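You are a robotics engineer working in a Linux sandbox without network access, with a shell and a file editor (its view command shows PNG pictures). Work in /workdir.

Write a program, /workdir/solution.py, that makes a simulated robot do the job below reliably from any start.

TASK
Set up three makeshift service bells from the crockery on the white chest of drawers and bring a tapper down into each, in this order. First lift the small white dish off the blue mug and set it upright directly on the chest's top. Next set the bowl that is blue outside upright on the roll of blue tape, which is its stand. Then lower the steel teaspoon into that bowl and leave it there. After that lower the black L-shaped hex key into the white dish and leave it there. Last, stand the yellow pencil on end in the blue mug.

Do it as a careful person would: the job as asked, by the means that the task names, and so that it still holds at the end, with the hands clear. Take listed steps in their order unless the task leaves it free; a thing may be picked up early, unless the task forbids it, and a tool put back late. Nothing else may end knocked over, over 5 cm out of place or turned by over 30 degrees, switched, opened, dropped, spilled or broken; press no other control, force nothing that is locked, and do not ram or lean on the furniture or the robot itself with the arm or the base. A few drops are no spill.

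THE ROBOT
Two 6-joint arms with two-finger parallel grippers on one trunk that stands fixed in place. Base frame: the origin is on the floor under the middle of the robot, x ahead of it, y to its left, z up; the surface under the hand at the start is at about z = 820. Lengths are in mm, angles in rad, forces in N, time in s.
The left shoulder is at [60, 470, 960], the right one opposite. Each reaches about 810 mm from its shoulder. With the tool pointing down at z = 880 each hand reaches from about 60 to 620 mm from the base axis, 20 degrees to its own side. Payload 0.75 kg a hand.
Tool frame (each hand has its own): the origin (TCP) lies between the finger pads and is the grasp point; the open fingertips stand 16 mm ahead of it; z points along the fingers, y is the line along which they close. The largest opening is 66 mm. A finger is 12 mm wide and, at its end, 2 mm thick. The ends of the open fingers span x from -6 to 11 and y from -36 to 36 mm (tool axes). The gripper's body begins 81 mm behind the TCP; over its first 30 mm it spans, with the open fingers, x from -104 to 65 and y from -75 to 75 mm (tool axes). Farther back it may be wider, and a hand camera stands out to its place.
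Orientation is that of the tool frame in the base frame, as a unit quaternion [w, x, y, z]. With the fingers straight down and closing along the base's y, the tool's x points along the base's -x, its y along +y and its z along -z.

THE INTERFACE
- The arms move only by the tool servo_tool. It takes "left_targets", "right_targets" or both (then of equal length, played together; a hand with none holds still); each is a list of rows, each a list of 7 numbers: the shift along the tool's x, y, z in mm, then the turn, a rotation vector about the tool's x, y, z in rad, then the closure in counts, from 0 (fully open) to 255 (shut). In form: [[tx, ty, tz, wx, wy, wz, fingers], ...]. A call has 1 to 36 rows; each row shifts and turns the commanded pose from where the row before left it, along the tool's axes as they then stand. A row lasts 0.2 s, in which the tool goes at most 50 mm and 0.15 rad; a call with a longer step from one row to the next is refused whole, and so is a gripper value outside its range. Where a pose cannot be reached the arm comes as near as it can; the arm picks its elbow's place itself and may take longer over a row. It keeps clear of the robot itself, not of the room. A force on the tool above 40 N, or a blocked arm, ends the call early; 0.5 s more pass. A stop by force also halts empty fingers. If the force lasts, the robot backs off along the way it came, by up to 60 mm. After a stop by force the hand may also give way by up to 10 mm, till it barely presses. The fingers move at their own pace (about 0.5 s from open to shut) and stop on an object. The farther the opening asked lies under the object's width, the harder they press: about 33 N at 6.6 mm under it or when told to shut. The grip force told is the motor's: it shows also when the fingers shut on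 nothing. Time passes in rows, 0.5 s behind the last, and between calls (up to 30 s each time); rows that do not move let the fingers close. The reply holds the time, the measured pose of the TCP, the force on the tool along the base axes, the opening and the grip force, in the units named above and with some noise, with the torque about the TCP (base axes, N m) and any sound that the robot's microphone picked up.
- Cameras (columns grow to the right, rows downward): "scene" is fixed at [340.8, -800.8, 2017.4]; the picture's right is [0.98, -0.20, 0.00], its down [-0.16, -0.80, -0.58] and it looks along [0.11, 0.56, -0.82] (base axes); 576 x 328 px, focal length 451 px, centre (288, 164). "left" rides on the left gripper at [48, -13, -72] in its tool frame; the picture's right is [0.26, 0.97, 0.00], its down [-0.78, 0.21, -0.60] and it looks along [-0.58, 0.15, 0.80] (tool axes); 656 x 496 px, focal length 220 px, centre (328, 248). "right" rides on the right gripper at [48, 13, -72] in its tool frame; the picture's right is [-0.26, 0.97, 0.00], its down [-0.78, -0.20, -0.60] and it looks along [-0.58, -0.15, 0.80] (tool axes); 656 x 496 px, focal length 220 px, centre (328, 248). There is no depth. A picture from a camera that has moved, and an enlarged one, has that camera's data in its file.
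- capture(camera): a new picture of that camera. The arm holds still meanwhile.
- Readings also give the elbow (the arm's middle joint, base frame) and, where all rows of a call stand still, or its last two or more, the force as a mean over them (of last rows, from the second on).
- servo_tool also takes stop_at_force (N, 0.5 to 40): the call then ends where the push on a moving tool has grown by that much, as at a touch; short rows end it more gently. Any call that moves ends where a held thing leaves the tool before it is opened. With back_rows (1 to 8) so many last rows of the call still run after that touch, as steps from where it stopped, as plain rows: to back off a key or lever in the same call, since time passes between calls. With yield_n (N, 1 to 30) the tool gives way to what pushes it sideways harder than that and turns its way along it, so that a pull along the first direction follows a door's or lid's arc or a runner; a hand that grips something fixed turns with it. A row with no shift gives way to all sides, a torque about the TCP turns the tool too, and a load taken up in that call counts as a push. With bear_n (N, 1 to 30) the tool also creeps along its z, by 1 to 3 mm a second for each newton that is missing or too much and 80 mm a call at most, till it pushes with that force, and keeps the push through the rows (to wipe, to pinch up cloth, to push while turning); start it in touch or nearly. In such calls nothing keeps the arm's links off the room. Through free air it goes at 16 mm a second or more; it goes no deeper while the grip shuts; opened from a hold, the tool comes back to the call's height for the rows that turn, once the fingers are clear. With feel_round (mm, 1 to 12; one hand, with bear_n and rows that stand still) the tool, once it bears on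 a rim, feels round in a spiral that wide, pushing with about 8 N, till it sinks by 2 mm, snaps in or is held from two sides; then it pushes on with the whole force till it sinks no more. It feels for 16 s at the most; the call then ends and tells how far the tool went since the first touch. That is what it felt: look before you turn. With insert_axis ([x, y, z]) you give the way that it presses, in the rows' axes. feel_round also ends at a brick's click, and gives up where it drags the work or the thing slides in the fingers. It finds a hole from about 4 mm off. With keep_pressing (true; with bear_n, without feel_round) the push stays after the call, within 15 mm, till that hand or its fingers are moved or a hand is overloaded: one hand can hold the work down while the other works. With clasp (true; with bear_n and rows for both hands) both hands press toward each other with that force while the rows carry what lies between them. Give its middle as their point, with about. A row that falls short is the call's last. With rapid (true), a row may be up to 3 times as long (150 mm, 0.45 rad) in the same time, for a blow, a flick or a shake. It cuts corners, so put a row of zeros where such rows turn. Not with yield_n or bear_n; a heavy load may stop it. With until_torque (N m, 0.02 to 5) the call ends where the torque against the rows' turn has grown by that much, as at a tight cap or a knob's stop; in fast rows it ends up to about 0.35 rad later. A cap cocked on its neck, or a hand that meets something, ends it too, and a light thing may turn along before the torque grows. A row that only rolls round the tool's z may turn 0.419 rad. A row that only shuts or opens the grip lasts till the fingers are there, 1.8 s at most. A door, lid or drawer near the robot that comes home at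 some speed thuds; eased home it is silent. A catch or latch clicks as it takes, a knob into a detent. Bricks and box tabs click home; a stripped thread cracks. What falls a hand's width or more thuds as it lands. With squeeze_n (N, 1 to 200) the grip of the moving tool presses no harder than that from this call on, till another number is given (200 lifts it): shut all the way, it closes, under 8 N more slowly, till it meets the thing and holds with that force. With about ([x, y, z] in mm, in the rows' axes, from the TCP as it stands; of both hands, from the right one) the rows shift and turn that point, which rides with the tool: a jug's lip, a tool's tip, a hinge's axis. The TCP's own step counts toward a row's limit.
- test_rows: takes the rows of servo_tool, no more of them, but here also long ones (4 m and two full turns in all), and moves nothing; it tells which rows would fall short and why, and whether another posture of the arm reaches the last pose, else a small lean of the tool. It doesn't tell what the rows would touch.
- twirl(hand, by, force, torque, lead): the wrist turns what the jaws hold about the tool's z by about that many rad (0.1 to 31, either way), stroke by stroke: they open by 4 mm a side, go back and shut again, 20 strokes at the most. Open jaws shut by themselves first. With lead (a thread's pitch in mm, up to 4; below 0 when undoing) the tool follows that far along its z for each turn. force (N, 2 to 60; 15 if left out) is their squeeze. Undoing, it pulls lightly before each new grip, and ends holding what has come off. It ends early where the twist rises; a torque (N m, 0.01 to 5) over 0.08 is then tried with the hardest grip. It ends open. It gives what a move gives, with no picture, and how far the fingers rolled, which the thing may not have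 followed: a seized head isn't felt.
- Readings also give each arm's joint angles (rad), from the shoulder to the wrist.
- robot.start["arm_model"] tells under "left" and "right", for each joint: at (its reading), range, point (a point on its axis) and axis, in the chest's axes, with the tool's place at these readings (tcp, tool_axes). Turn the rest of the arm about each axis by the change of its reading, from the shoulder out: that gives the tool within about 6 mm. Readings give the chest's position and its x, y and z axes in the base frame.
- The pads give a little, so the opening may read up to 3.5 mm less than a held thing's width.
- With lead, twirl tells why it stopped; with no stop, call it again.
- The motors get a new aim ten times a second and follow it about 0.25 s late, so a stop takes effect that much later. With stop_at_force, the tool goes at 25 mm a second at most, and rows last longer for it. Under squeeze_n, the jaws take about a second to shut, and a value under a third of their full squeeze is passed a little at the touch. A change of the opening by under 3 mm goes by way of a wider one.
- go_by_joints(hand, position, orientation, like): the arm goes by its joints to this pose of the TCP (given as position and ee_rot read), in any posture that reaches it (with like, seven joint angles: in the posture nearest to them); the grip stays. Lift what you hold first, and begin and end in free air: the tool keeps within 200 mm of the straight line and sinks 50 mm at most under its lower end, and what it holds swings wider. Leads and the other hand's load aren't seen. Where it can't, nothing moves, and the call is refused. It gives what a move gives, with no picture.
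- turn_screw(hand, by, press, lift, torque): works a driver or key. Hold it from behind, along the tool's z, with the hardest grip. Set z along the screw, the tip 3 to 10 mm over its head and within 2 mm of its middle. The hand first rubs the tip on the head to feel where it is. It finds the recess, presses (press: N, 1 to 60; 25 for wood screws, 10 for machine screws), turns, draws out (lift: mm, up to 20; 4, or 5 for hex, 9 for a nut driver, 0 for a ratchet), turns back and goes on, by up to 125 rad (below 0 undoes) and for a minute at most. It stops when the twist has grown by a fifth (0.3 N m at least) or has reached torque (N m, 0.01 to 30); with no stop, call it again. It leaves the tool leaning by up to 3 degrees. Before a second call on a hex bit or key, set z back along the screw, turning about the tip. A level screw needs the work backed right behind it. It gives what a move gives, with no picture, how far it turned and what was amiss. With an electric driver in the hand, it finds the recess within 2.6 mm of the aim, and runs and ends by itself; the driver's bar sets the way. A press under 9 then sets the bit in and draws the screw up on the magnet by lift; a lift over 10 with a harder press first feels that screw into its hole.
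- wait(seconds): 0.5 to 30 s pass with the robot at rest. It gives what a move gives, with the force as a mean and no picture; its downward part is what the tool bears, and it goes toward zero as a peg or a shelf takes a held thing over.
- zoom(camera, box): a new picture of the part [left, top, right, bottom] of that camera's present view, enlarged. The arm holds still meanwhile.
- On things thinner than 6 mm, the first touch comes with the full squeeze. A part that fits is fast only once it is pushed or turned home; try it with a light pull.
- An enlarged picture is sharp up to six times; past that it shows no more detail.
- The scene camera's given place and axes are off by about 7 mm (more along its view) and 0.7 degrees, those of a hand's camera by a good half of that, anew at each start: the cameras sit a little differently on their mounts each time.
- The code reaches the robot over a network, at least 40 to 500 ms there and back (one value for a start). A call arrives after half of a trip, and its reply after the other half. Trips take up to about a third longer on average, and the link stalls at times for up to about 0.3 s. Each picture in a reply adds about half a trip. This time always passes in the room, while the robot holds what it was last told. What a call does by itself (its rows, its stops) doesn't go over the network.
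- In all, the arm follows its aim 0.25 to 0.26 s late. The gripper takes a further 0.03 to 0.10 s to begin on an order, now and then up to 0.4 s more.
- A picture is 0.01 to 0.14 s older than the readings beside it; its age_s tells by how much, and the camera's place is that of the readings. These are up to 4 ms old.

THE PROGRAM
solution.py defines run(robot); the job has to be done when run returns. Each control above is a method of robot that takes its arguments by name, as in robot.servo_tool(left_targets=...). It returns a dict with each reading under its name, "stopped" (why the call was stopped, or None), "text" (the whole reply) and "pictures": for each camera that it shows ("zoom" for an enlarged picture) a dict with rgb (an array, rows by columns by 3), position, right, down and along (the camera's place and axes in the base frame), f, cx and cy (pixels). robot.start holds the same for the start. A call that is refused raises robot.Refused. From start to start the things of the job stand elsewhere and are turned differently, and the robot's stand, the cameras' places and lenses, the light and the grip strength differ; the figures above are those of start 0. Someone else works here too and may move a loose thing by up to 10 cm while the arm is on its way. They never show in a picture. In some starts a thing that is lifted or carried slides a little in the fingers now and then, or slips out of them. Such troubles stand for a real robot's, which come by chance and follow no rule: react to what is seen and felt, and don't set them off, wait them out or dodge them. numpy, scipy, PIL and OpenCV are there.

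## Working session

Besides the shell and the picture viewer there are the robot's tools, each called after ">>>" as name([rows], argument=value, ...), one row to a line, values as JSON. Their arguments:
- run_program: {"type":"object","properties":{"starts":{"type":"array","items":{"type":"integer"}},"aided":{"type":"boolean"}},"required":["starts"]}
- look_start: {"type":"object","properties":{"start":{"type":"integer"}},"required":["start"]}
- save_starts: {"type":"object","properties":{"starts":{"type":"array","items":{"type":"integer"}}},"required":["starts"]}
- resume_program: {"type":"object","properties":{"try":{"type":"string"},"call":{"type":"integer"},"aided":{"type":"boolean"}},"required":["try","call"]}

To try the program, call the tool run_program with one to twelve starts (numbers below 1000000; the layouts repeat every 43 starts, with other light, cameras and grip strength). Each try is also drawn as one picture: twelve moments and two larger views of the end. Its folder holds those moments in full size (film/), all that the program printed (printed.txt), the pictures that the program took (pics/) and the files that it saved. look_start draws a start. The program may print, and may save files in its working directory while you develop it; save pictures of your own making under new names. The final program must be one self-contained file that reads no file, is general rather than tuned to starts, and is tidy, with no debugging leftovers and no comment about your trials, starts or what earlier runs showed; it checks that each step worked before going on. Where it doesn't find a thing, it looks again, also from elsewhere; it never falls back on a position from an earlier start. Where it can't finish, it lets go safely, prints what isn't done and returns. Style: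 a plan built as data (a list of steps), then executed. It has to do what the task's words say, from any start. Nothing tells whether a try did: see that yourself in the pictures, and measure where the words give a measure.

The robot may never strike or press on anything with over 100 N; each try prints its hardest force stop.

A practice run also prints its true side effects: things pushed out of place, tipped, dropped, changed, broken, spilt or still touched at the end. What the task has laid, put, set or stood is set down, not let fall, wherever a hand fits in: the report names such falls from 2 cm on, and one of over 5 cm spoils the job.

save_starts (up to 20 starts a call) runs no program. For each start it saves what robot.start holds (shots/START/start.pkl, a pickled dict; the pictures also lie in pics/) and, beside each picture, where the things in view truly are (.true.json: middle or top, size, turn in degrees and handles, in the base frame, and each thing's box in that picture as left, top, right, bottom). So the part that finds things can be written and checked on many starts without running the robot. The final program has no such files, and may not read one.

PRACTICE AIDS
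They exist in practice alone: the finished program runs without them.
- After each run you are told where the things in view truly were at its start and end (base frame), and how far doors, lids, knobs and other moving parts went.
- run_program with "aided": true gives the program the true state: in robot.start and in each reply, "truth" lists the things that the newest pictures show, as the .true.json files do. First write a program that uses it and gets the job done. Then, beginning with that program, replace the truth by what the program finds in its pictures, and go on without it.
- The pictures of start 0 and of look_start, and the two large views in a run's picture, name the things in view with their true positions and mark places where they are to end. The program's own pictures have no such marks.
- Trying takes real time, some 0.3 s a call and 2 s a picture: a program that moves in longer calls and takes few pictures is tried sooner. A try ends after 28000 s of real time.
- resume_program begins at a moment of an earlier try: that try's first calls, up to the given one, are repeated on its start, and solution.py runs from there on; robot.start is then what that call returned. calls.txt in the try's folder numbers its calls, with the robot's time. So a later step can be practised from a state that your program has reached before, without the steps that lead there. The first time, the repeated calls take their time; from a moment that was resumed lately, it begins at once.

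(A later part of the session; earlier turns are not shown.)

>>> run_program(starts=[139,140,141,142,143,144,145,146,147,148,149,150], aided=false)

```text
start 139: the program ran to its end; ended at 424 s after 258 calls; force stops 0; side effects: none; picture: runs/037_start139/film.png
truly, at the start (base frame, mm): small dish middle [564.0, -40.0, 926.0], turned 90.0 degrees; white chest top top [511.0, 200.0, 820.0], turned -90.0 degrees; cereal bowl middle [624.0, 110.0, 854.0], turned 90.0 degrees; masking tape middle [670.0, 377.0, 832.0], turned -178.0 degrees; teaspoon middle [366.0, 266.0, 827.0], turned -82.0 degrees; hex key middle [563.0, 280.0, 822.0], turned 75.0 degrees; pencil middle [396.0, 100.0, 824.0], turned -25.0 degrees; mug middle [564.0, -22.0, 867.0], turned 90.0 degrees; lid middle [564.0, 550.0, 1030.0], turned -110.0 degrees; water bottle middle [564.0, 550.0, 926.0], turned -110.0 degrees
truly, at the end (base frame, mm): small dish middle [366.0, 10.0, 831.0], turned 89.0 degrees; white chest top top [511.0, 200.0, 820.0], turned -90.0 degrees; cereal bowl middle [666.0, 376.0, 870.0], turned 119.0 degrees; masking tape middle [666.0, 376.0, 832.0], turned -179.0 degrees; teaspoon middle [691.0, 381.0, 883.0], turned -163.0 degrees; hex key middle [363.0, -8.0, 838.0], turned 90.0 degrees; pencil middle [564.0, -60.0, 897.0], turned 95.0 degrees; mug middle [564.0, -23.0, 867.0], turned 90.0 degrees
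truly, parts that move: top white chest drawer slides from 0 (shut) to 343 (open) mm: 0 at the start, 0 to 0 on the way, 0 at the end; second white chest drawer slides from 0 (shut) to 343 (open) mm: 0 at the start, 0 to 0 on the way, 0 at the end
The three bells are set up, each with its tapper.

start 140: the program ran to its end; ended at 402 s after 247 calls; force stops 0; side effects: none; picture: runs/037_start140/film.png
truly, at the start (base frame, mm): small dish middle [544.0, -90.0, 926.0], turned 90.0 degrees; white chest top top [511.0, 150.0, 820.0], turned -90.0 degrees; cereal bowl middle [604.0, 60.0, 854.0], turned 90.0 degrees; masking tape middle [627.0, 236.0, 832.0], turned 19.0 degrees; teaspoon middle [355.0, 137.0, 827.0], turned -81.0 degrees; hex key middle [461.0, 249.0, 822.0], turned 152.0 degrees; pencil middle [444.0, 38.0, 824.0], turned -91.0 degrees; mug middle [544.0, -72.0, 867.0], turned 90.0 degrees; lid middle [544.0, 500.0, 1030.0], turned -110.0 degrees; top white chest drawer middle [445.0, 150.0, 696.0], slid to 0.0 (shut 0.0, open 343.0)
truly, at the end (base frame, mm): small dish middle [367.0, -102.0, 831.0], turned 92.0 degrees; white chest top top [511.0, 150.0, 820.0], turned -90.0 degrees; cereal bowl middle [628.0, 234.0, 870.0], turned 87.0 degrees; masking tape middle [628.0, 234.0, 832.0], turned 19.0 degrees; teaspoon middle [653.0, 235.0, 883.0], turned -180.0 degrees; hex key middle [381.0, -116.0, 839.0], turned 134.0 degrees; pencil middle [543.0, -71.0, 897.0], turned -95.0 degrees; mug middle [543.0, -72.0, 867.0], turned 90.0 degrees
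truly, parts that move: top white chest drawer slides from 0 (shut) to 343 (open) mm: 0 at the start, 0 to 0 on the way, 0 at the end; second white chest drawer slides from 0 (shut) to 343 (open) mm: 0 at the start, 0 to 0 on the way, 0 at the end
Setback: the bowl is not where it was.
The three bells are set up, each with its tapper.

start 141: the program ran to its end; ended at 468 s after 271 calls; force stops 0; side effects: none; picture: runs/037_start141/film.png
truly, at the start (base frame, mm): small dish middle [470.0, -207.0, 926.0], turned 90.0 degrees; white chest top top [511.0, 200.0, 820.0], turned -90.0 degrees; cereal bowl middle [645.0, -74.0, 854.0], turned 172.0 degrees; masking tape middle [524.0, 223.0, 832.0], turned -108.0 degrees; teaspoon middle [312.0, 117.0, 827.0], turned -105.0 degrees; hex key middle [389.0, 219.0, 822.0], turned 76.0 degrees; pencil middle [352.0, -177.0, 824.0], turned -113.0 degrees; mug middle [470.0, -189.0, 867.0], turned 90.0 degrees; lid middle [470.0, 383.0, 1030.0], turned -110.0 degrees; water bottle middle [470.0, 383.0, 926.0], turned -110.0 degrees
truly, at the end (base frame, mm): small dish middle [364.0, 71.0, 831.0], turned 168.0 degrees; white chest top top [511.0, 200.0, 820.0], turned -90.0 degrees; cereal bowl middle [524.0, 222.0, 870.0], turned -147.0 degrees; masking tape middle [524.0, 222.0, 832.0], turned -108.0 degrees; teaspoon middle [541.0, 241.0, 882.0], turned -135.0 degrees; hex key middle [358.0, 55.0, 838.0], turned 72.0 degrees; pencil middle [474.0, -189.0, 898.0], turned -100.0 degrees; mug middle [470.0, -189.0, 867.0], turned 90.0 degrees; lid middle [470.0, 383.0, 1030.0], turned -110.0 degrees; water bottle middle [470.0, 383.0, 926.0], turned -110.0 degrees
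truly, parts that move: top white chest drawer slides from 0 (shut) to 343 (open) mm: 0 at the start, 0 to 0 on the way, 0 at the end; second white chest drawer slides from 0 (shut) to 343 (open) mm: 0 at the start, 0 to 0 on the way, 0 at the end
The three bells are set up, each with its tapper.

start 142: the program ran to its end; ended at 553 s after 278 calls; force stops 0; side effects: none; picture: runs/037_start142/film.png
truly, at the start (base frame, mm): small dish middle [520.0, -295.0, 926.0], turned 90.0 degrees; white chest top top [561.0, 100.0, 820.0], turned -90.0 degrees; cereal bowl middle [580.0, -145.0, 854.0], turned 90.0 degrees; masking tape middle [622.0, 45.0, 832.0], turned 116.0 degrees; teaspoon middle [360.0, -111.0, 827.0], turned 98.0 degrees; hex key middle [454.0, 99.0, 822.0], turned 6.0 degrees; pencil middle [413.0, -165.0, 824.0], turned -93.0 degrees; mug middle [520.0, -277.0, 867.0], turned 90.0 degrees; lid middle [520.0, 295.0, 1030.0], turned -110.0 degrees; water bottle middle [520.0, 295.0, 926.0], turned -110.0 degrees
truly, at the end (base frame, mm): small dish middle [417.0, -2.0, 831.0], turned 105.0 degrees; white chest top top [561.0, 100.0, 820.0], turned -90.0 degrees; cereal bowl middle [621.0, 45.0, 871.0], turned 103.0 degrees; masking tape middle [621.0, 45.0, 832.0], turned 116.0 degrees; teaspoon middle [641.0, 29.0, 883.0], turned 134.0 degrees; hex key middle [420.0, -18.0, 838.0], turned 105.0 degrees; pencil middle [510.0, -311.0, 898.0], turned -118.0 degrees; mug middle [520.0, -277.0, 867.0], turned 90.0 degrees
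truly, parts that move: top white chest drawer slides from 0 (shut) to 343 (open) mm: 0 at the start, 0 to 0 on the way, 0 at the end; second white chest drawer slides from 0 (shut) to 343 (open) mm: 0 at the start, 0 to 0 on the way, 0 at the end
Setback: the pencil is not where it was.
The three bells are set up, each with its tapper.

start 143: the program ran to its end; ended at 929 s after 539 calls; force stops 0; side effects: none; picture: runs/037_start143/film.png
truly, at the start (base frame, mm): small dish middle [520.0, -280.0, 926.0], turned 90.0 degrees; white chest top top [561.0, 100.0, 820.0], turned -90.0 degrees; cereal bowl middle [624.0, -82.0, 854.0], turned 176.0 degrees; masking tape middle [582.0, 138.0, 832.0], turned 68.0 degrees; teaspoon middle [402.0, -79.0, 827.0], turned -144.0 degrees; hex key middle [442.0, 41.0, 822.0], turned 114.0 degrees; pencil middle [436.0, -234.0, 824.0], turned 109.0 degrees; mug middle [520.0, -262.0, 867.0], turned 90.0 degrees; lid middle [520.0, 310.0, 1030.0], turned -110.0 degrees; water bottle middle [520.0, 310.0, 926.0], turned -110.0 degrees
truly, at the end (base frame, mm): small dish middle [474.0, -122.0, 831.0], turned 179.0 degrees; white chest top top [561.0, 100.0, 820.0], turned -90.0 degrees; cereal bowl middle [586.0, 135.0, 871.0], turned -138.0 degrees; masking tape middle [586.0, 135.0, 832.0], turned 67.0 degrees; teaspoon middle [614.0, 130.0, 884.0], turned 163.0 degrees; hex key middle [483.0, -131.0, 838.0], turned 135.0 degrees; pencil middle [529.0, -297.0, 898.0], turned -65.0 degrees; mug middle [519.0, -262.0, 867.0], turned 90.0 degrees
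truly, parts that move: top white chest drawer slides from 0 (shut) to 343 (open) mm: 0 at the start, 0 to 0 on the way, 0 at the end; second white chest drawer slides from 0 (shut) to 343 (open) mm: 0 at the start, 0 to 0 on the way, 0 at the end
Setback: the bowl has slipped from the fingers.
Setback: the spoon has slipped from the fingers.
Setback: the spoon has slipped from the fingers.
Setback: the hex key has slipped from the fingers.
Setback: the hex key has slipped from the fingers.
The three bells are set up, each with its tapper.

start 144: the program ran to its end; ended at 489 s after 243 calls; force stops 0; side effects: none; picture: runs/037_start144/film.png
truly, at the start (base frame, mm): small dish middle [520.0, -164.0, 926.0], turned 90.0 degrees; white chest top top [561.0, 250.0, 820.0], turned -90.0 degrees; cereal bowl middle [580.0, -14.0, 854.0], turned 90.0 degrees; masking tape middle [672.0, 150.0, 832.0], turned -106.0 degrees; teaspoon middle [354.0, 8.0, 827.0], turned -97.0 degrees; hex key middle [435.0, 105.0, 822.0], turned 48.0 degrees; pencil middle [440.0, -69.0, 824.0], turned -97.0 degrees; mug middle [520.0, -146.0, 867.0], turned 90.0 degrees; lid middle [520.0, 426.0, 1030.0], turned -110.0 degrees
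truly, at the end (base frame, mm): small dish middle [398.0, 170.0, 831.0], turned 56.0 degrees; white chest top top [561.0, 250.0, 820.0], turned -90.0 degrees; cereal bowl middle [669.0, 152.0, 870.0], turned 105.0 degrees; masking tape middle [670.0, 152.0, 832.0], turned -106.0 degrees; teaspoon middle [696.0, 144.0, 883.0], turned 165.0 degrees; hex key middle [387.0, 161.0, 838.0], turned 45.0 degrees; pencil middle [522.0, -146.0, 897.0], turned -90.0 degrees; mug middle [520.0, -146.0, 867.0], turned 90.0 degrees
truly, parts that move: top white chest drawer slides from 0 (shut) to 343 (open) mm: 0 at the start, 0 to 0 on the way, 0 at the end; second white chest drawer slides from 0 (shut) to 343 (open) mm: 0 at the start, 0 to 0 on the way, 0 at the end
The three bells are set up, each with its tapper.

start 145: the program ran to its end; ended at 567 s after 318 calls; force stops 1, the hardest at 40 N; side effects: none; picture: runs/037_start145/film.png
truly, at the start (base frame, mm): small dish middle [470.0, -181.0, 926.0], turned 90.0 degrees; white chest top top [511.0, 150.0, 820.0], turned -90.0 degrees; cereal bowl middle [631.0, -65.0, 854.0], turned -40.0 degrees; masking tape middle [558.0, 137.0, 832.0], turned 72.0 degrees; teaspoon middle [340.0, 8.0, 827.0], turned -150.0 degrees; hex key middle [399.0, 156.0, 822.0], turned -95.0 degrees; pencil middle [333.0, -125.0, 824.0], turned 41.0 degrees; mug middle [470.0, -163.0, 867.0], turned 90.0 degrees; lid middle [470.0, 409.0, 1030.0], turned -110.0 degrees; water bottle middle [470.0, 409.0, 926.0], turned -110.0 degrees
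truly, at the end (base frame, mm): small dish middle [593.0, -217.0, 831.0], turned 165.0 degrees; white chest top top [511.0, 150.0, 820.0], turned -90.0 degrees; cereal bowl middle [557.0, 134.0, 870.0], turned -41.0 degrees; masking tape middle [557.0, 134.0, 832.0], turned 71.0 degrees; teaspoon middle [581.0, 134.0, 884.0], turned 179.0 degrees; hex key middle [594.0, -204.0, 838.0], turned -91.0 degrees; pencil middle [477.0, -198.0, 898.0], turned 127.0 degrees; mug middle [470.0, -163.0, 867.0], turned 90.0 degrees; lid middle [470.0, 409.0, 1030.0], turned -110.0 degrees
truly, parts that move: top white chest drawer slides from 0 (shut) to 343 (open) mm: 0 at the start, 0 to 0 on the way, 0 at the end; second white chest drawer slides from 0 (shut) to 343 (open) mm: 0 at the start, 0 to 0 on the way, 0 at the end
The three bells are set up, each with its tapper.

start 146: the program ran to its end; ended at 516 s after 342 calls; force stops 0; side effects: none; picture: runs/037_start146/film.png
truly, at the start (base frame, mm): small dish middle [470.0, -320.0, 926.0], turned 90.0 degrees; white chest top top [511.0, 100.0, 820.0], turned -90.0 degrees; cereal bowl middle [530.0, -170.0, 854.0], turned 90.0 degrees; masking tape middle [535.0, 131.0, 832.0], turned -10.0 degrees; teaspoon middle [362.0, -125.0, 827.0], turned -21.0 degrees; hex key middle [359.0, 108.0, 822.0], turned 138.0 degrees; pencil middle [319.0, -273.0, 824.0], turned 66.0 degrees; mug middle [470.0, -302.0, 867.0], turned 90.0 degrees; lid middle [470.0, 270.0, 1030.0], turned -110.0 degrees; water bottle middle [470.0, 270.0, 926.0], turned -110.0 degrees
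truly, at the end (base frame, mm): small dish middle [370.0, 19.0, 831.0], turned 150.0 degrees; white chest top top [511.0, 100.0, 820.0], turned -90.0 degrees; cereal bowl middle [535.0, 132.0, 871.0], turned 131.0 degrees; masking tape middle [535.0, 132.0, 832.0], turned -10.0 degrees; teaspoon middle [510.0, 140.0, 882.0], turned -14.0 degrees; hex key middle [379.0, 6.0, 838.0], turned 135.0 degrees; pencil middle [468.0, -339.0, 898.0], turned 96.0 degrees; mug middle [470.0, -302.0, 867.0], turned 90.0 degrees; lid middle [470.0, 270.0, 1030.0], turned -110.0 degrees; water bottle middle [470.0, 270.0, 926.0], turned -110.0 degrees
truly, parts that move: top white chest drawer slides from 0 (shut) to 343 (open) mm: 0 at the start, 0 to 0 on the way, 0 at the end; second white chest drawer slides from 0 (shut) to 343 (open) mm: 0 at the start, 0 to 0 on the way, 0 at the end
Setback: the spoon doesn't show where it was.
The three bells are set up, each with its tapper.

start 147: the program ran to its end; ended at 488 s after 303 calls; force stops 0; side effects: dish was dropped, not set down; small dish was let fall 7 cm into its place; picture: runs/037_start147/film.png
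truly, at the start (base frame, mm): small dish middle [520.0, -191.0, 926.0], turned 90.0 degrees; white chest top top [561.0, 100.0, 820.0], turned -90.0 degrees; cereal bowl middle [682.0, -122.0, 854.0], turned -13.0 degrees; masking tape middle [538.0, 174.0, 832.0], turned 11.0 degrees; teaspoon middle [384.0, 5.0, 827.0], turned -139.0 degrees; hex key middle [401.0, 123.0, 822.0], turned 142.0 degrees; pencil middle [400.0, -151.0, 824.0], turned 86.0 degrees; mug middle [520.0, -173.0, 867.0], turned 90.0 degrees; lid middle [520.0, 399.0, 1030.0], turned -110.0 degrees
truly, at the end (base frame, mm): small dish middle [479.0, -287.0, 831.0], turned 110.0 degrees; white chest top top [561.0, 100.0, 820.0], turned -90.0 degrees; cereal bowl middle [537.0, 172.0, 870.0], turned -13.0 degrees; masking tape middle [537.0, 172.0, 832.0], turned 10.0 degrees; teaspoon middle [563.0, 178.0, 883.0], turned -165.0 degrees; hex key middle [471.0, -297.0, 838.0], turned 44.0 degrees; pencil middle [534.0, -203.0, 897.0], turned 145.0 degrees; mug middle [520.0, -173.0, 867.0], turned 90.0 degrees
truly, parts that move: top white chest drawer slides from 0 (shut) to 343 (open) mm: 0 at the start, 0 to 0 on the way, 0 at the end; second white chest drawer slides from 0 (shut) to 343 (open) mm: 0 at the start, 0 to 0 on the way, 0 at the end
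Setback: the dish has slipped from the fingers.
Setback: the bowl is not where it was.
The three bells are set up, each with its tapper.

start 148: the program ran to its end; ended at 480 s after 265 calls; force stops 0; side effects: none; picture: runs/037_start148/film.png
truly, at the start (base frame, mm): small dish middle [470.0, -274.0, 926.0], turned 90.0 degrees; white chest top top [511.0, 100.0, 820.0], turned -90.0 degrees; cereal bowl middle [661.0, -151.0, 854.0], turned 157.0 degrees; masking tape middle [412.0, 113.0, 832.0], turned 112.0 degrees; teaspoon middle [360.0, -161.0, 827.0], turned -177.0 degrees; hex key middle [382.0, 1.0, 822.0], turned -11.0 degrees; pencil middle [353.0, -265.0, 824.0], turned 134.0 degrees; mug middle [470.0, -256.0, 867.0], turned 90.0 degrees; lid middle [470.0, 316.0, 1030.0], turned -110.0 degrees; water bottle middle [470.0, 316.0, 926.0], turned -110.0 degrees
truly, at the end (base frame, mm): small dish middle [515.0, -133.0, 831.0], turned 114.0 degrees; white chest top top [511.0, 100.0, 820.0], turned -90.0 degrees; cereal bowl middle [414.0, 114.0, 870.0], turned 174.0 degrees; masking tape middle [414.0, 114.0, 832.0], turned 112.0 degrees; teaspoon middle [432.0, 135.0, 884.0], turned -135.0 degrees; hex key middle [498.0, -130.0, 838.0], turned -15.0 degrees; pencil middle [485.0, -286.0, 899.0], turned -50.0 degrees; mug middle [470.0, -256.0, 867.0], turned 90.0 degrees; lid middle [470.0, 316.0, 1030.0], turned -110.0 degrees; water bottle middle [470.0, 316.0, 926.0], turned -110.0 degrees
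truly, parts that move: top white chest drawer slides from 0 (shut) to 343 (open) mm: 0 at the start, 0 to 0 on the way, 0 at the end; second white chest drawer slides from 0 (shut) to 343 (open) mm: 0 at the start, 0 to 0 on the way, 0 at the end
The three bells are set up, each with its tapper.

start 149: the program ran to its end; ended at 512 s after 304 calls; force stops 0; side effects: none; picture: runs/037_start149/film.png
truly, at the start (base frame, mm): small dish middle [470.0, -179.0, 926.0], turned 90.0 degrees; white chest top top [511.0, 150.0, 820.0], turned -90.0 degrees; cereal bowl middle [627.0, -54.0, 854.0], turned -55.0 degrees; masking tape middle [494.0, 219.0, 832.0], turned -165.0 degrees; teaspoon middle [326.0, 9.0, 827.0], turned -126.0 degrees; hex key middle [378.0, 191.0, 822.0], turned -106.0 degrees; pencil middle [341.0, -161.0, 824.0], turned 107.0 degrees; mug middle [470.0, -161.0, 867.0], turned 90.0 degrees; lid middle [470.0, 411.0, 1030.0], turned -110.0 degrees
truly, at the end (base frame, mm): small dish middle [408.0, -52.0, 831.0], turned 88.0 degrees; white chest top top [511.0, 150.0, 820.0], turned -90.0 degrees; cereal bowl middle [495.0, 217.0, 871.0], turned -35.0 degrees; masking tape middle [495.0, 217.0, 832.0], turned -165.0 degrees; teaspoon middle [515.0, 236.0, 883.0], turned -134.0 degrees; hex key middle [419.0, -55.0, 838.0], turned 165.0 degrees; pencil middle [479.0, -196.0, 898.0], turned -69.0 degrees; mug middle [470.0, -161.0, 867.0], turned 90.0 degrees; lid middle [470.0, 411.0, 1030.0], turned -110.0 degrees
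truly, parts that move: top white chest drawer slides from 0 (shut) to 343 (open) mm: 0 at the start, 0 to 0 on the way, 0 at the end; second white chest drawer slides from 0 (shut) to 343 (open) mm: 0 at the start, 0 to 0 on the way, 0 at the end
Setback: the bowl has slid in the fingers.
The three bells are set up, each with its tapper.

start 150: the program ran to its end; ended at 423 s after 250 calls; force stops 0; side effects: none; picture: runs/037_start150/film.png
truly, at the start (base frame, mm): small dish middle [470.0, -103.0, 926.0], turned 90.0 degrees; white chest top top [511.0, 200.0, 820.0], turned -90.0 degrees; cereal bowl middle [530.0, 47.0, 854.0], turned 90.0 degrees; masking tape middle [649.0, 213.0, 832.0], turned 178.0 degrees; teaspoon middle [363.0, 220.0, 827.0], turned -26.0 degrees; hex key middle [344.0, 348.0, 822.0], turned -22.0 degrees; pencil middle [362.0, 26.0, 824.0], turned 157.0 degrees; mug middle [470.0, -85.0, 867.0], turned 90.0 degrees; water bottle middle [470.0, 487.0, 926.0], turned -110.0 degrees
truly, at the end (base frame, mm): small dish middle [356.0, -103.0, 831.0], turned 104.0 degrees; white chest top top [511.0, 200.0, 820.0], turned -90.0 degrees; cereal bowl middle [649.0, 213.0, 870.0], turned 86.0 degrees; masking tape middle [649.0, 213.0, 832.0], turned 177.0 degrees; teaspoon middle [664.0, 211.0, 887.0], turned 180.0 degrees; hex key middle [358.0, -120.0, 838.0], turned 104.0 degrees; pencil middle [463.0, -121.0, 899.0], turned -108.0 degrees; mug middle [470.0, -85.0, 867.0], turned 90.0 degrees
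truly, parts that move: top white chest drawer slides from 0 (shut) to 343 (open) mm: 0 at the start, 0 to 0 on the way, 0 at the end; second white chest drawer slides from 0 (shut) to 343 (open) mm: 0 at the start, 0 to 0 on the way, 0 at the end
The three bells are set up, each with its tapper.
```

View /workdir/runs/037_start147/film.png

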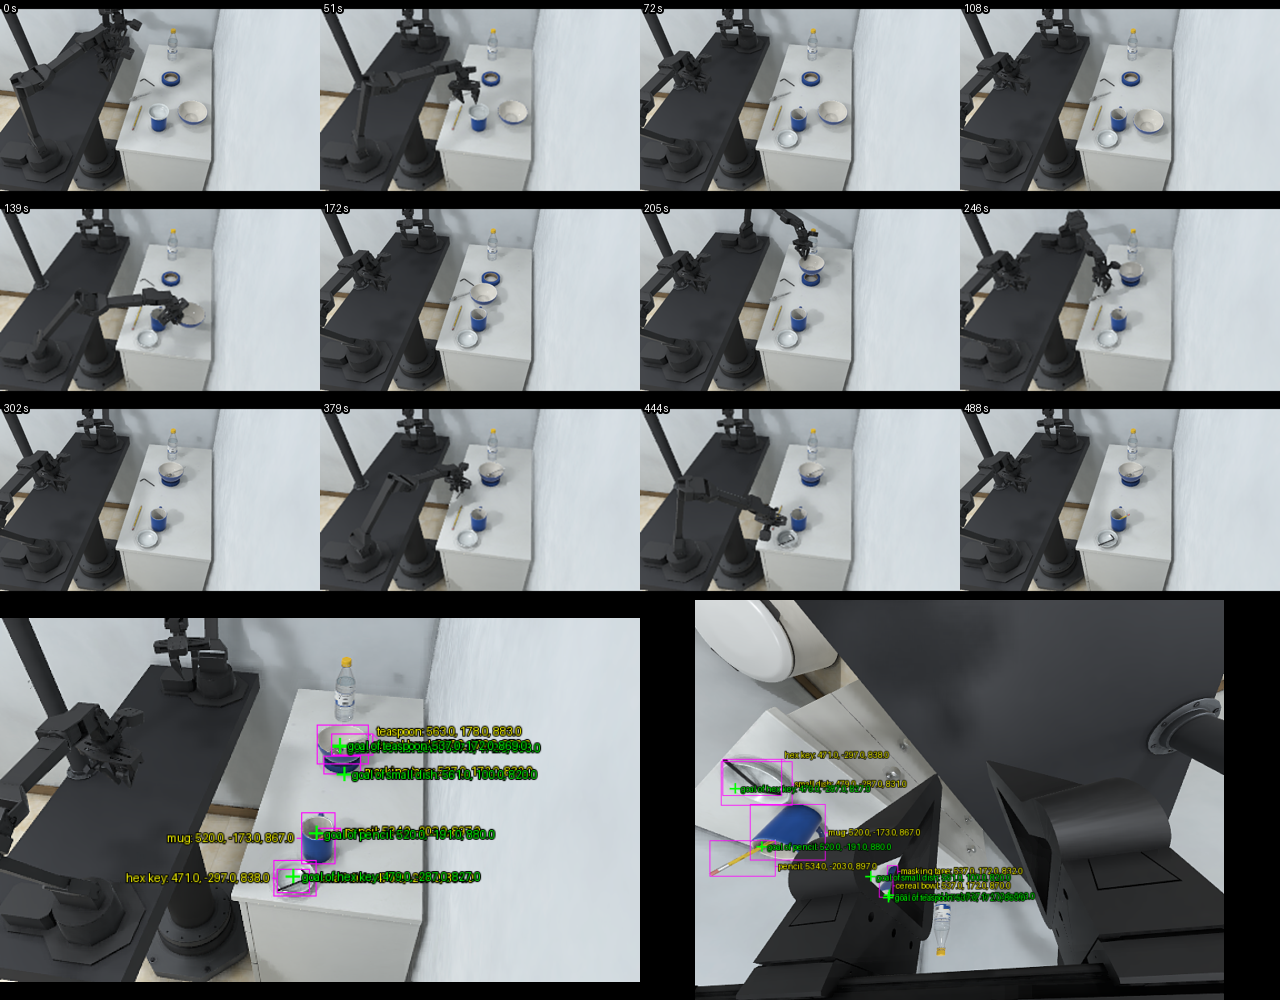

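```bash
cd /workdir && cat parts/p7_steps.py parts/p9_job.py && head -60 runs/037_start147/calls.txt | cut -c1-220
```

```text
# ---------------------------------------------------------------- the plan

@dataclass
class Step:
    words: str
    thing: object
    support: object
    seats: dict = None      # where the thing may be let go (see `pitched`), each with what speaks against it
    approach: float = 30.0  # height above the seat from which it is lowered
    beyond: float = 3.0     # how far below the seat the hand may feel for the support
    lowest: float = 0.0     # least height of the TCP over the support's foot


PLAN = [
    Step("set the white dish upright on the chest's top", DISH, CHEST),
    Step("set the blue bowl upright on the roll of tape", BOWL, TAPE, {(0, 0, 0, 17): 0}, approach=35),
    Step("lower the teaspoon into the bowl", SPOON, BOWL,
         {(22, -16, 0, 45): 0.3, (30, -24, 0, 42): 0, (38, -28, 0, 47): 0.1, (45, -28, 0, 54): 0.4}, approach=75),
    Step("lower the hex key into the dish", KEY, DISH,
         {(15, -15, -15, 16.5): 0, (20, -18, -15, 19.5): 0.1, (26, -18, -15, 24): 0.5}, approach=45),
    Step("stand the pencil on end in the mug", PENCIL, MUG,
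         {(90, 0, 0, 92): 0, (81, -6, 0, 91): 0.05, (72, -13, 0, 88): 0.4,
          (270, 0, 0, 92): 0, (261, -6, 0, 91): 0.05, (252, -13, 0, 88): 0.4},
         approach=115, beyond=20, lowest=112),
]


# ---------------------------------------------------------------- doing it

HELD = spread(4, 1.5, 4, 0.06, 0.1, 0.06)   # doubt about a held thing, in the tool's axes
ATTEMPTS = 8                                # for each step


class Job:
    """Carries out PLAN with both arms."""

    def __init__(self, robot):
        self.arms = [Arm(robot, hand) for hand in ("left", "right")]
        self.camera = SceneCamera(robot)
        self.table = None
        self.unseen = []    # things that the last survey didn't find

    def go(self, arm, pose):
        """Takes the hand to the pose by a route over the things."""
        for _ in range(3):
            arm.travel(route(self.table, arm, pose) if self.table else [pose])
            if apart(arm.pose, pose) < 25:
                return
        raise Setback(f"the {arm.hand} arm doesn't get to where it is sent")

    def park(self):
        for arm in self.arms:
            if apart(arm.pose, arm.home) > 60:
                self.go(arm, arm.home)

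    # Looking

    def look(self, arm):
        """A view from the hand. It sets the arm's pose right, and that of crockery in the fingers."""
        view = arm.view(self.table.top)
        if arm.load and isinstance(arm.load[0], Round):
            shape = arm.load[0]
            about = lever(arm.held[:3, 3] - arm.pose[:3, 3]) @ np.kron(np.eye(2), arm.pose[:3, :3])
            seen = best_fit(view, shape, arm.held, about @ HELD @ about.T, 24)
            note("load", shape.name, "%.2f %.2f" % (seen.support, seen.share), difference(inverse(arm.pose) @ seen.pose, arm.load[1]) * [1, 1, 1, 57, 57, 57], "gap", arm.gap)
            if seen.support > 0.6:
                arm.load = shape, inverse(arm.pose) @ seen.pose
        if arm.load:
            view.cover(place(arm.held, arm.load[0].hull), 12)
        arm.locate(view, self.table.landmarks(view))
        return view

    def wake(self, arm):
        """A hand's first look is taken from high above the things, as its pose is still in doubt."""
        if not arm.calibrated:
            arm.open(WIDEST)
            self.go(arm, shift(365, 140 * arm.side, 1135) @ turn("z", -0.8 * arm.side) @ turn("y", np.pi - 0.25))
            self.look(arm)

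    def lookouts(self, places):
        """Views from the hands: of these places first, then of the whole top."""
        for target in places + list(place(self.table.top, [(-30, y, 0) for y in (320, 110, -110, -320)])):
            arm = min(self.arms, key=lambda arm: np.linalg.norm(target - arm.shoulder))
            x, y, _ = target - arm.shoulder
            height = 40 if BOTTLE in self.table.things else 150
            pose = shift(arm.shoulder) @ turn("z", np.arctan2(y, x)) @ shift(min(np.hypot(x, y) - 150, 450), 0, height)
            pose = pose @ turn("y", np.pi - 0.2)
            if hand_gap(self.table, arm, pose[None], WIDEST)[0] < 20:
                pose = arm.raised(pose, 70)
            self.wake(arm)
            arm.open(WIDEST)
            self.go(arm, pose)
            note("LOOKOUT", target)
            yield self.look(arm)
            self.park()

    def survey(self):
        """Maps the things with the scene camera, and looks from the hands for those that it doesn't show."""
        self.park()
        scene = self.camera.view()
        self.table = self.table or Table(self.camera.top)
        self.unseen = []
        for shapes in (ROUND_THINGS, SLIM_THINGS):
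            missing = [shape for shape in update_map(scene, self.table, shapes)
                       if shape is not BOTTLE or BOTTLE not in self.table.things]
            places = [self.table.things[shape][:3, 3] for shape in missing if shape in self.table.things]
            for view in self.lookouts(places) if missing else ():
                missing = update_map(view, self.table, missing)
                if not missing:
                    break
            self.unseen += missing
        self.park()
        note("TRUTH", self.table)

    def find_support(self, arm, support):
        """Maps the support anew, by the hand's view or else the scene camera's. Tells whether either shows it."""
        pose = self.table.things[support]
        seen = seen_near(self.look(arm), self.table, support, pose, 12)
        note("find", support.name, seen, pose)
        if seen.quality < SURE or seen.share < 0.4:
            view = self.camera.view()
            view.cover(place(arm.held, arm.load[0].hull), 6)
            seen = seen_near(view, self.table, support, pose)
            note("find", support.name, seen, pose)
            if LIKELY < seen.quality <= SURE:
                return True
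            if seen.quality <= LIKELY:
                seen = seen_on_top(view, self.table, support)
        if seen.quality > SURE:
            self.table.things[support] = unspun(seen.pose, pose)
        return seen.quality > SURE

    # Handling

    def follow(self, arm, shape):
        """Maps the shape anew from the hand, and returns the small move that it seems to have made."""
        things = self.table.things
        expected, seen = things[shape], seen_again(self.look(arm), self.table, shape)
        note("find", shape.name, seen, things[shape])
        if seen.quality <= LIKELY:
            raise Setback(f"the {shape.name} doesn't show where it was")
        things[shape] = unspun(seen.pose, expected) if isinstance(shape, Round) else seen.pose
        if np.linalg.norm(difference(things[shape], expected) * [1, 1, 1, 60, 60, 60]) > 25:
            raise Setback(f"the {shape.name} is not where it was")
        return lying(shape, things[shape]) @ inverse(lying(shape, expected))

    def pick(self, arm, shape, grasp):
        """Closes in on the shape with two looks, grips it, lifts it and checks that it has come along."""
        things, crockery = self.table.things, isinstance(shape, Round)
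        self.wake(arm)
        roomy = shaft_gap(self.table, arm, grasp[None], WIDEST, shape, (42, 75))[0] > 15
        arm.open(WIDEST if roomy else shape.opening)
        self.go(arm, arm.raised(grasp, 75))
        grasp = self.follow(arm, shape) @ grasp
        arm.settle(arm.raised(grasp, 42), 3.0, 3)
        grasp = self.follow(arm, shape) @ grasp
        arm.open(shape.opening)
        arm.settle(arm.raised(grasp, 25 if crockery else 14), 3.0, 3)
        if not arm.descend(grasp, 0 if crockery else 9):
            raise Setback(f"the fingers have met something over the {shape.name}")
        if not crockery:
            arm.touch_down(grasp, 14 if self.table.rests_on(shape, CHEST) else 2)
        arm.shut()
        note("shut", arm.gap, difference(arm.pose, grasp) * [1, 1, 1, 57, 57, 57])
        if not shape.thickness[0] < arm.gap < shape.thickness[1]:
            raise Setback(f"the fingers have no sound grip on the {shape.name}")
        (nearer,), _ = slides(self.table, arm, shape, grasp[None])
        note("slide", (nearer - grasp)[:3, 3], arm.leverage(grasp))
        arm.load = shape, inverse(grasp) @ things.pop(shape)
        if apart(nearer, grasp) > 5:
            arm.slide(shift(6 * UP) @ nearer)
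        arm.travel([arm.raised(nearer, 50)])
        arm.settle(arm.raised(nearer, 45), 12.0, 2)
        self.look(arm)
        if arm.gap < shape.thickness[0]:
            raise Setback(f"the {shape.name} has slid in the fingers")

    def hover(self, arm, goal):
        """Brings the load over the best of the goal's poses, and returns that one."""
        shape, hold = arm.load
        turning = Rotation.from_matrix(goal.poses[:, :3, :3] @ arm.held[:3, :3].T).magnitude()
        goal = replace(goal, costs=goal.costs + 0.2 * turning)
        cost, end, _ = best_release(self.table, arm, shape, hold[None], 0, goal, slack=8)
        if not np.isfinite(cost):
            raise Setback(f"the {shape.name} can't be set down as it is held")
        self.go(arm, arm.raised(goal.poses[end] @ inverse(hold), goal.approach + 15))
        return goal.poses[end]

    def lower(self, arm, end, approach, beyond):
        """Lowers the load till it is borne, lets go and takes the hand away."""
        shape = arm.load[0]
        for _ in range(2):
            arm.settle(arm.raised(end @ inverse(arm.load[1]), approach), 3.0, 4)
            self.look(arm)
        release = end @ inverse(arm.load[1])
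        if not arm.descend(release, 13):
            arm.travel([arm.raised(release, approach)])
            raise Setback(f"the {shape.name} has met something on its way down")
        arm.touch_down(release, beyond)
        note("release", difference(arm.pose, release) * [1, 1, 1, 57, 57, 57])
        self.table.things[shape], arm.load = end, None
        arm.open(shape.opening)
        if shape is PENCIL:
            arm.travel([arm.pose @ shift(0, 0, -45)])

    def put_on_top(self, arm, spot):
        goal = on_top(self.table, arm.load[0], spot)
        self.lower(arm, self.hover(arm, goal), goal.approach, goal.beyond)

    def put_into(self, arm, step):
        """Puts the load on or into its support; if the arm hides that, it first steps aside for a look."""
        things, support, stepped_aside = self.table.things, step.support, False
        for _ in range(4):
            expected = things[support]
            end = self.hover(arm, into(self.table, step))
            if not self.find_support(arm, support) and not stepped_aside:
                self.go(arm, aside(self.table, arm, self.camera.pose[:3, 3], expected[:3, 3] + support.height * UP / 2))
                stepped_aside = True
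                note("ASIDE")
                if not self.find_support(arm, support):
                    raise Setback(f"the {support.name} is not where it was")
            elif apart(things[support], expected) < 15 and lean(end @ inverse(arm.held)) < 8 * DEG:
                end = shift(things[support][:3, 3] - expected[:3, 3]) @ end
                return self.lower(arm, end, step.approach, step.beyond)
        raise Setback(f"the {step.thing.name} doesn't come into line with the {support.name}")

    def sweep(self, shape):
        """Pushes a slim thing that no grasp reaches into the open. Tells whether there was a way to."""
        arm, first, last = best_sweep(self.table, self.arms, shape)
        if arm is None:
            return False
        note("SWEEP", arm.hand, first[:3, 3], last[:3, 3], "tilt %.0f" % (180 - lean(first) / DEG))
        self.table.failed.append(first)     # if another stroke is needed, this one has not helped
        self.wake(arm)
        arm.open(shape.opening)
        self.go(arm, first @ shift(0, 0, -100))
        stroke = (last - first)[:3, 3]
        first = self.follow(arm, shape) @ first
        arm.shut()
        for back in (60, 30, 12):
            arm.settle(first @ shift(0, 0, -back), 3.0, 3)
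        arm.touch_down(first, 12)
        arm.slide(shift(stroke + UP) @ arm.pose)
        arm.travel([arm.pose @ shift(0, 0, -70)])
        return True

    def let_go(self, arm, origin):
        """Sets down what the hand still holds, best where it came from, and takes the hand clear."""
        if arm.load:
            for spot in [origin, *islice(free_spots(self.table, arm.load[0], [arm], [1]), 8)]:
                with suppress(Setback):
                    if arm.load:
                        self.put_on_top(arm, spot)
        if arm.load:
            arm.touch_down(arm.pose, arm.held[2, 3] - TOP + 20)
            arm.load = None
        if arm.gap < 25:
            arm.open(30)
        arm.travel([arm.raised(arm.pose, 60)])

    def attempt(self, step):
        """One move toward the step's end. Tells whether there was any to make."""
        if not {step.thing, step.support} - {CHEST} <= set(self.table.things):
            return False
        move = choose_move(self.table, self.arms, step, PLAN[PLAN.index(step) + 1:])
        if isinstance(step.thing, Slim) and (move.arm is None or self.table.hemmed(step.thing)):
            if self.sweep(step.thing):
                return True
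        if move.arm is None:
            return False
        note("MOVE", step.thing.name, move.arm.hand, "%.1f" % move.cost, move.spot, "tilt %.0f" % (180 - lean(move.grasp) / DEG))
        origin = self.table.things[step.thing]
        try:
            self.pick(move.arm, step.thing, move.grasp)
            if move.spot is None:
                self.put_into(move.arm, step)
            else:
                self.put_on_top(move.arm, move.spot)
        except Setback as setback:
            note("SETBACK", setback)
            print(f"Setback: {setback}.")
            self.table.failed.append(move.grasp)
        finally:
            self.table.things.setdefault(step.thing, origin)
            self.let_go(move.arm, np.r_[origin[:2, 3], TOP])
        return True

    def left_to_do(self):
        return [step for step in PLAN if not (self.table and self.table.rests_on(step.thing, step.support))]

    def run(self):
        """Surveys and makes one move at a time, always for the first step that the survey doesn't show done."""
        spent = Counter()
        while spent[None] < ATTEMPTS:
            try:
                self.survey()
                steps = self.left_to_do()
                if not steps or spent[steps[0].words] >= ATTEMPTS:
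                    break
                hopeful = self.attempt(steps[0]) and steps[0].thing not in self.unseen
                spent[steps[0].words] += 1 if hopeful else ATTEMPTS / 2
            except Exception as trouble:
                note("SETBACK", trouble, "" if isinstance(trouble, Setback) else __import__("traceback").format_exc())
                print(f"Setback: {trouble}.")
                spent[None] += 1
        with suppress(Setback):
            self.park()
        return self.left_to_do()


def run(robot):
    job = Job(robot)
    steps = job.run()
    for step in PLAN:
        if step in steps:
            print(f"Not done: {step.words}.")
        elif step.thing in job.unseen:
            print(f"Done, but no view confirms it: {step.words}.")
    if not steps:
        print("The three bells are set up, each with its tapper.")
1 2.0 s servo_tool
2 4.0 s servo_tool
3 6.6 s servo_tool
4 9.8 s servo_tool
5 9.8 s capture
6 12.3 s zoom
7 12.4 s zoom
8 45.6 s servo_tool
9 45.6 s capture
10 48.6 s servo_tool
11 48.6 s capture
12 51.0 s servo_tool
13 51.0 s capture
14 53.2 s servo_tool
15 54.6 s servo_tool
16 55.9 s servo_tool
17 57.1 s servo_tool
18 58.3 s servo_tool
19 60.5 s servo_tool
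20 62.0 s servo_tool
21 62.2 s capture
22 65.3 s servo_tool
23 66.7 s servo_tool
24 68.0 s servo_tool
25 71.5 s servo_tool
26 71.5 s capture
27 71.7 s zoom
28 71.8 s zoom
29 78.0 s servo_tool
30 82.6 s servo_tool
31 84.4 s servo_tool
32 86.6 s servo_tool
33 86.6 s capture
34 88.8 s servo_tool
35 88.8 s capture
36 100.2 s servo_tool
37 102.3 s servo_tool
38 104.1 s servo_tool
39 108.2 s servo_tool
40 108.5 s capture
41 108.6 s zoom
42 108.7 s zoom
43 115.7 s servo_tool
44 116.8 s servo_tool
45 118.2 s servo_tool
46 118.3 s capture
47 123.8 s servo_tool
48 123.8 s capture
49 128.5 s servo_tool
50 129.9 s servo_tool
51 131.3 s servo_tool
52 132.5 s servo_tool
53 133.7 s servo_tool
54 135.9 s servo_tool
55 137.5 s servo_tool
56 138.9 s servo_tool
57 138.9 s capture
58 141.0 s servo_tool
59 142.8 s servo_tool
60 144.5 s servo_tool
```

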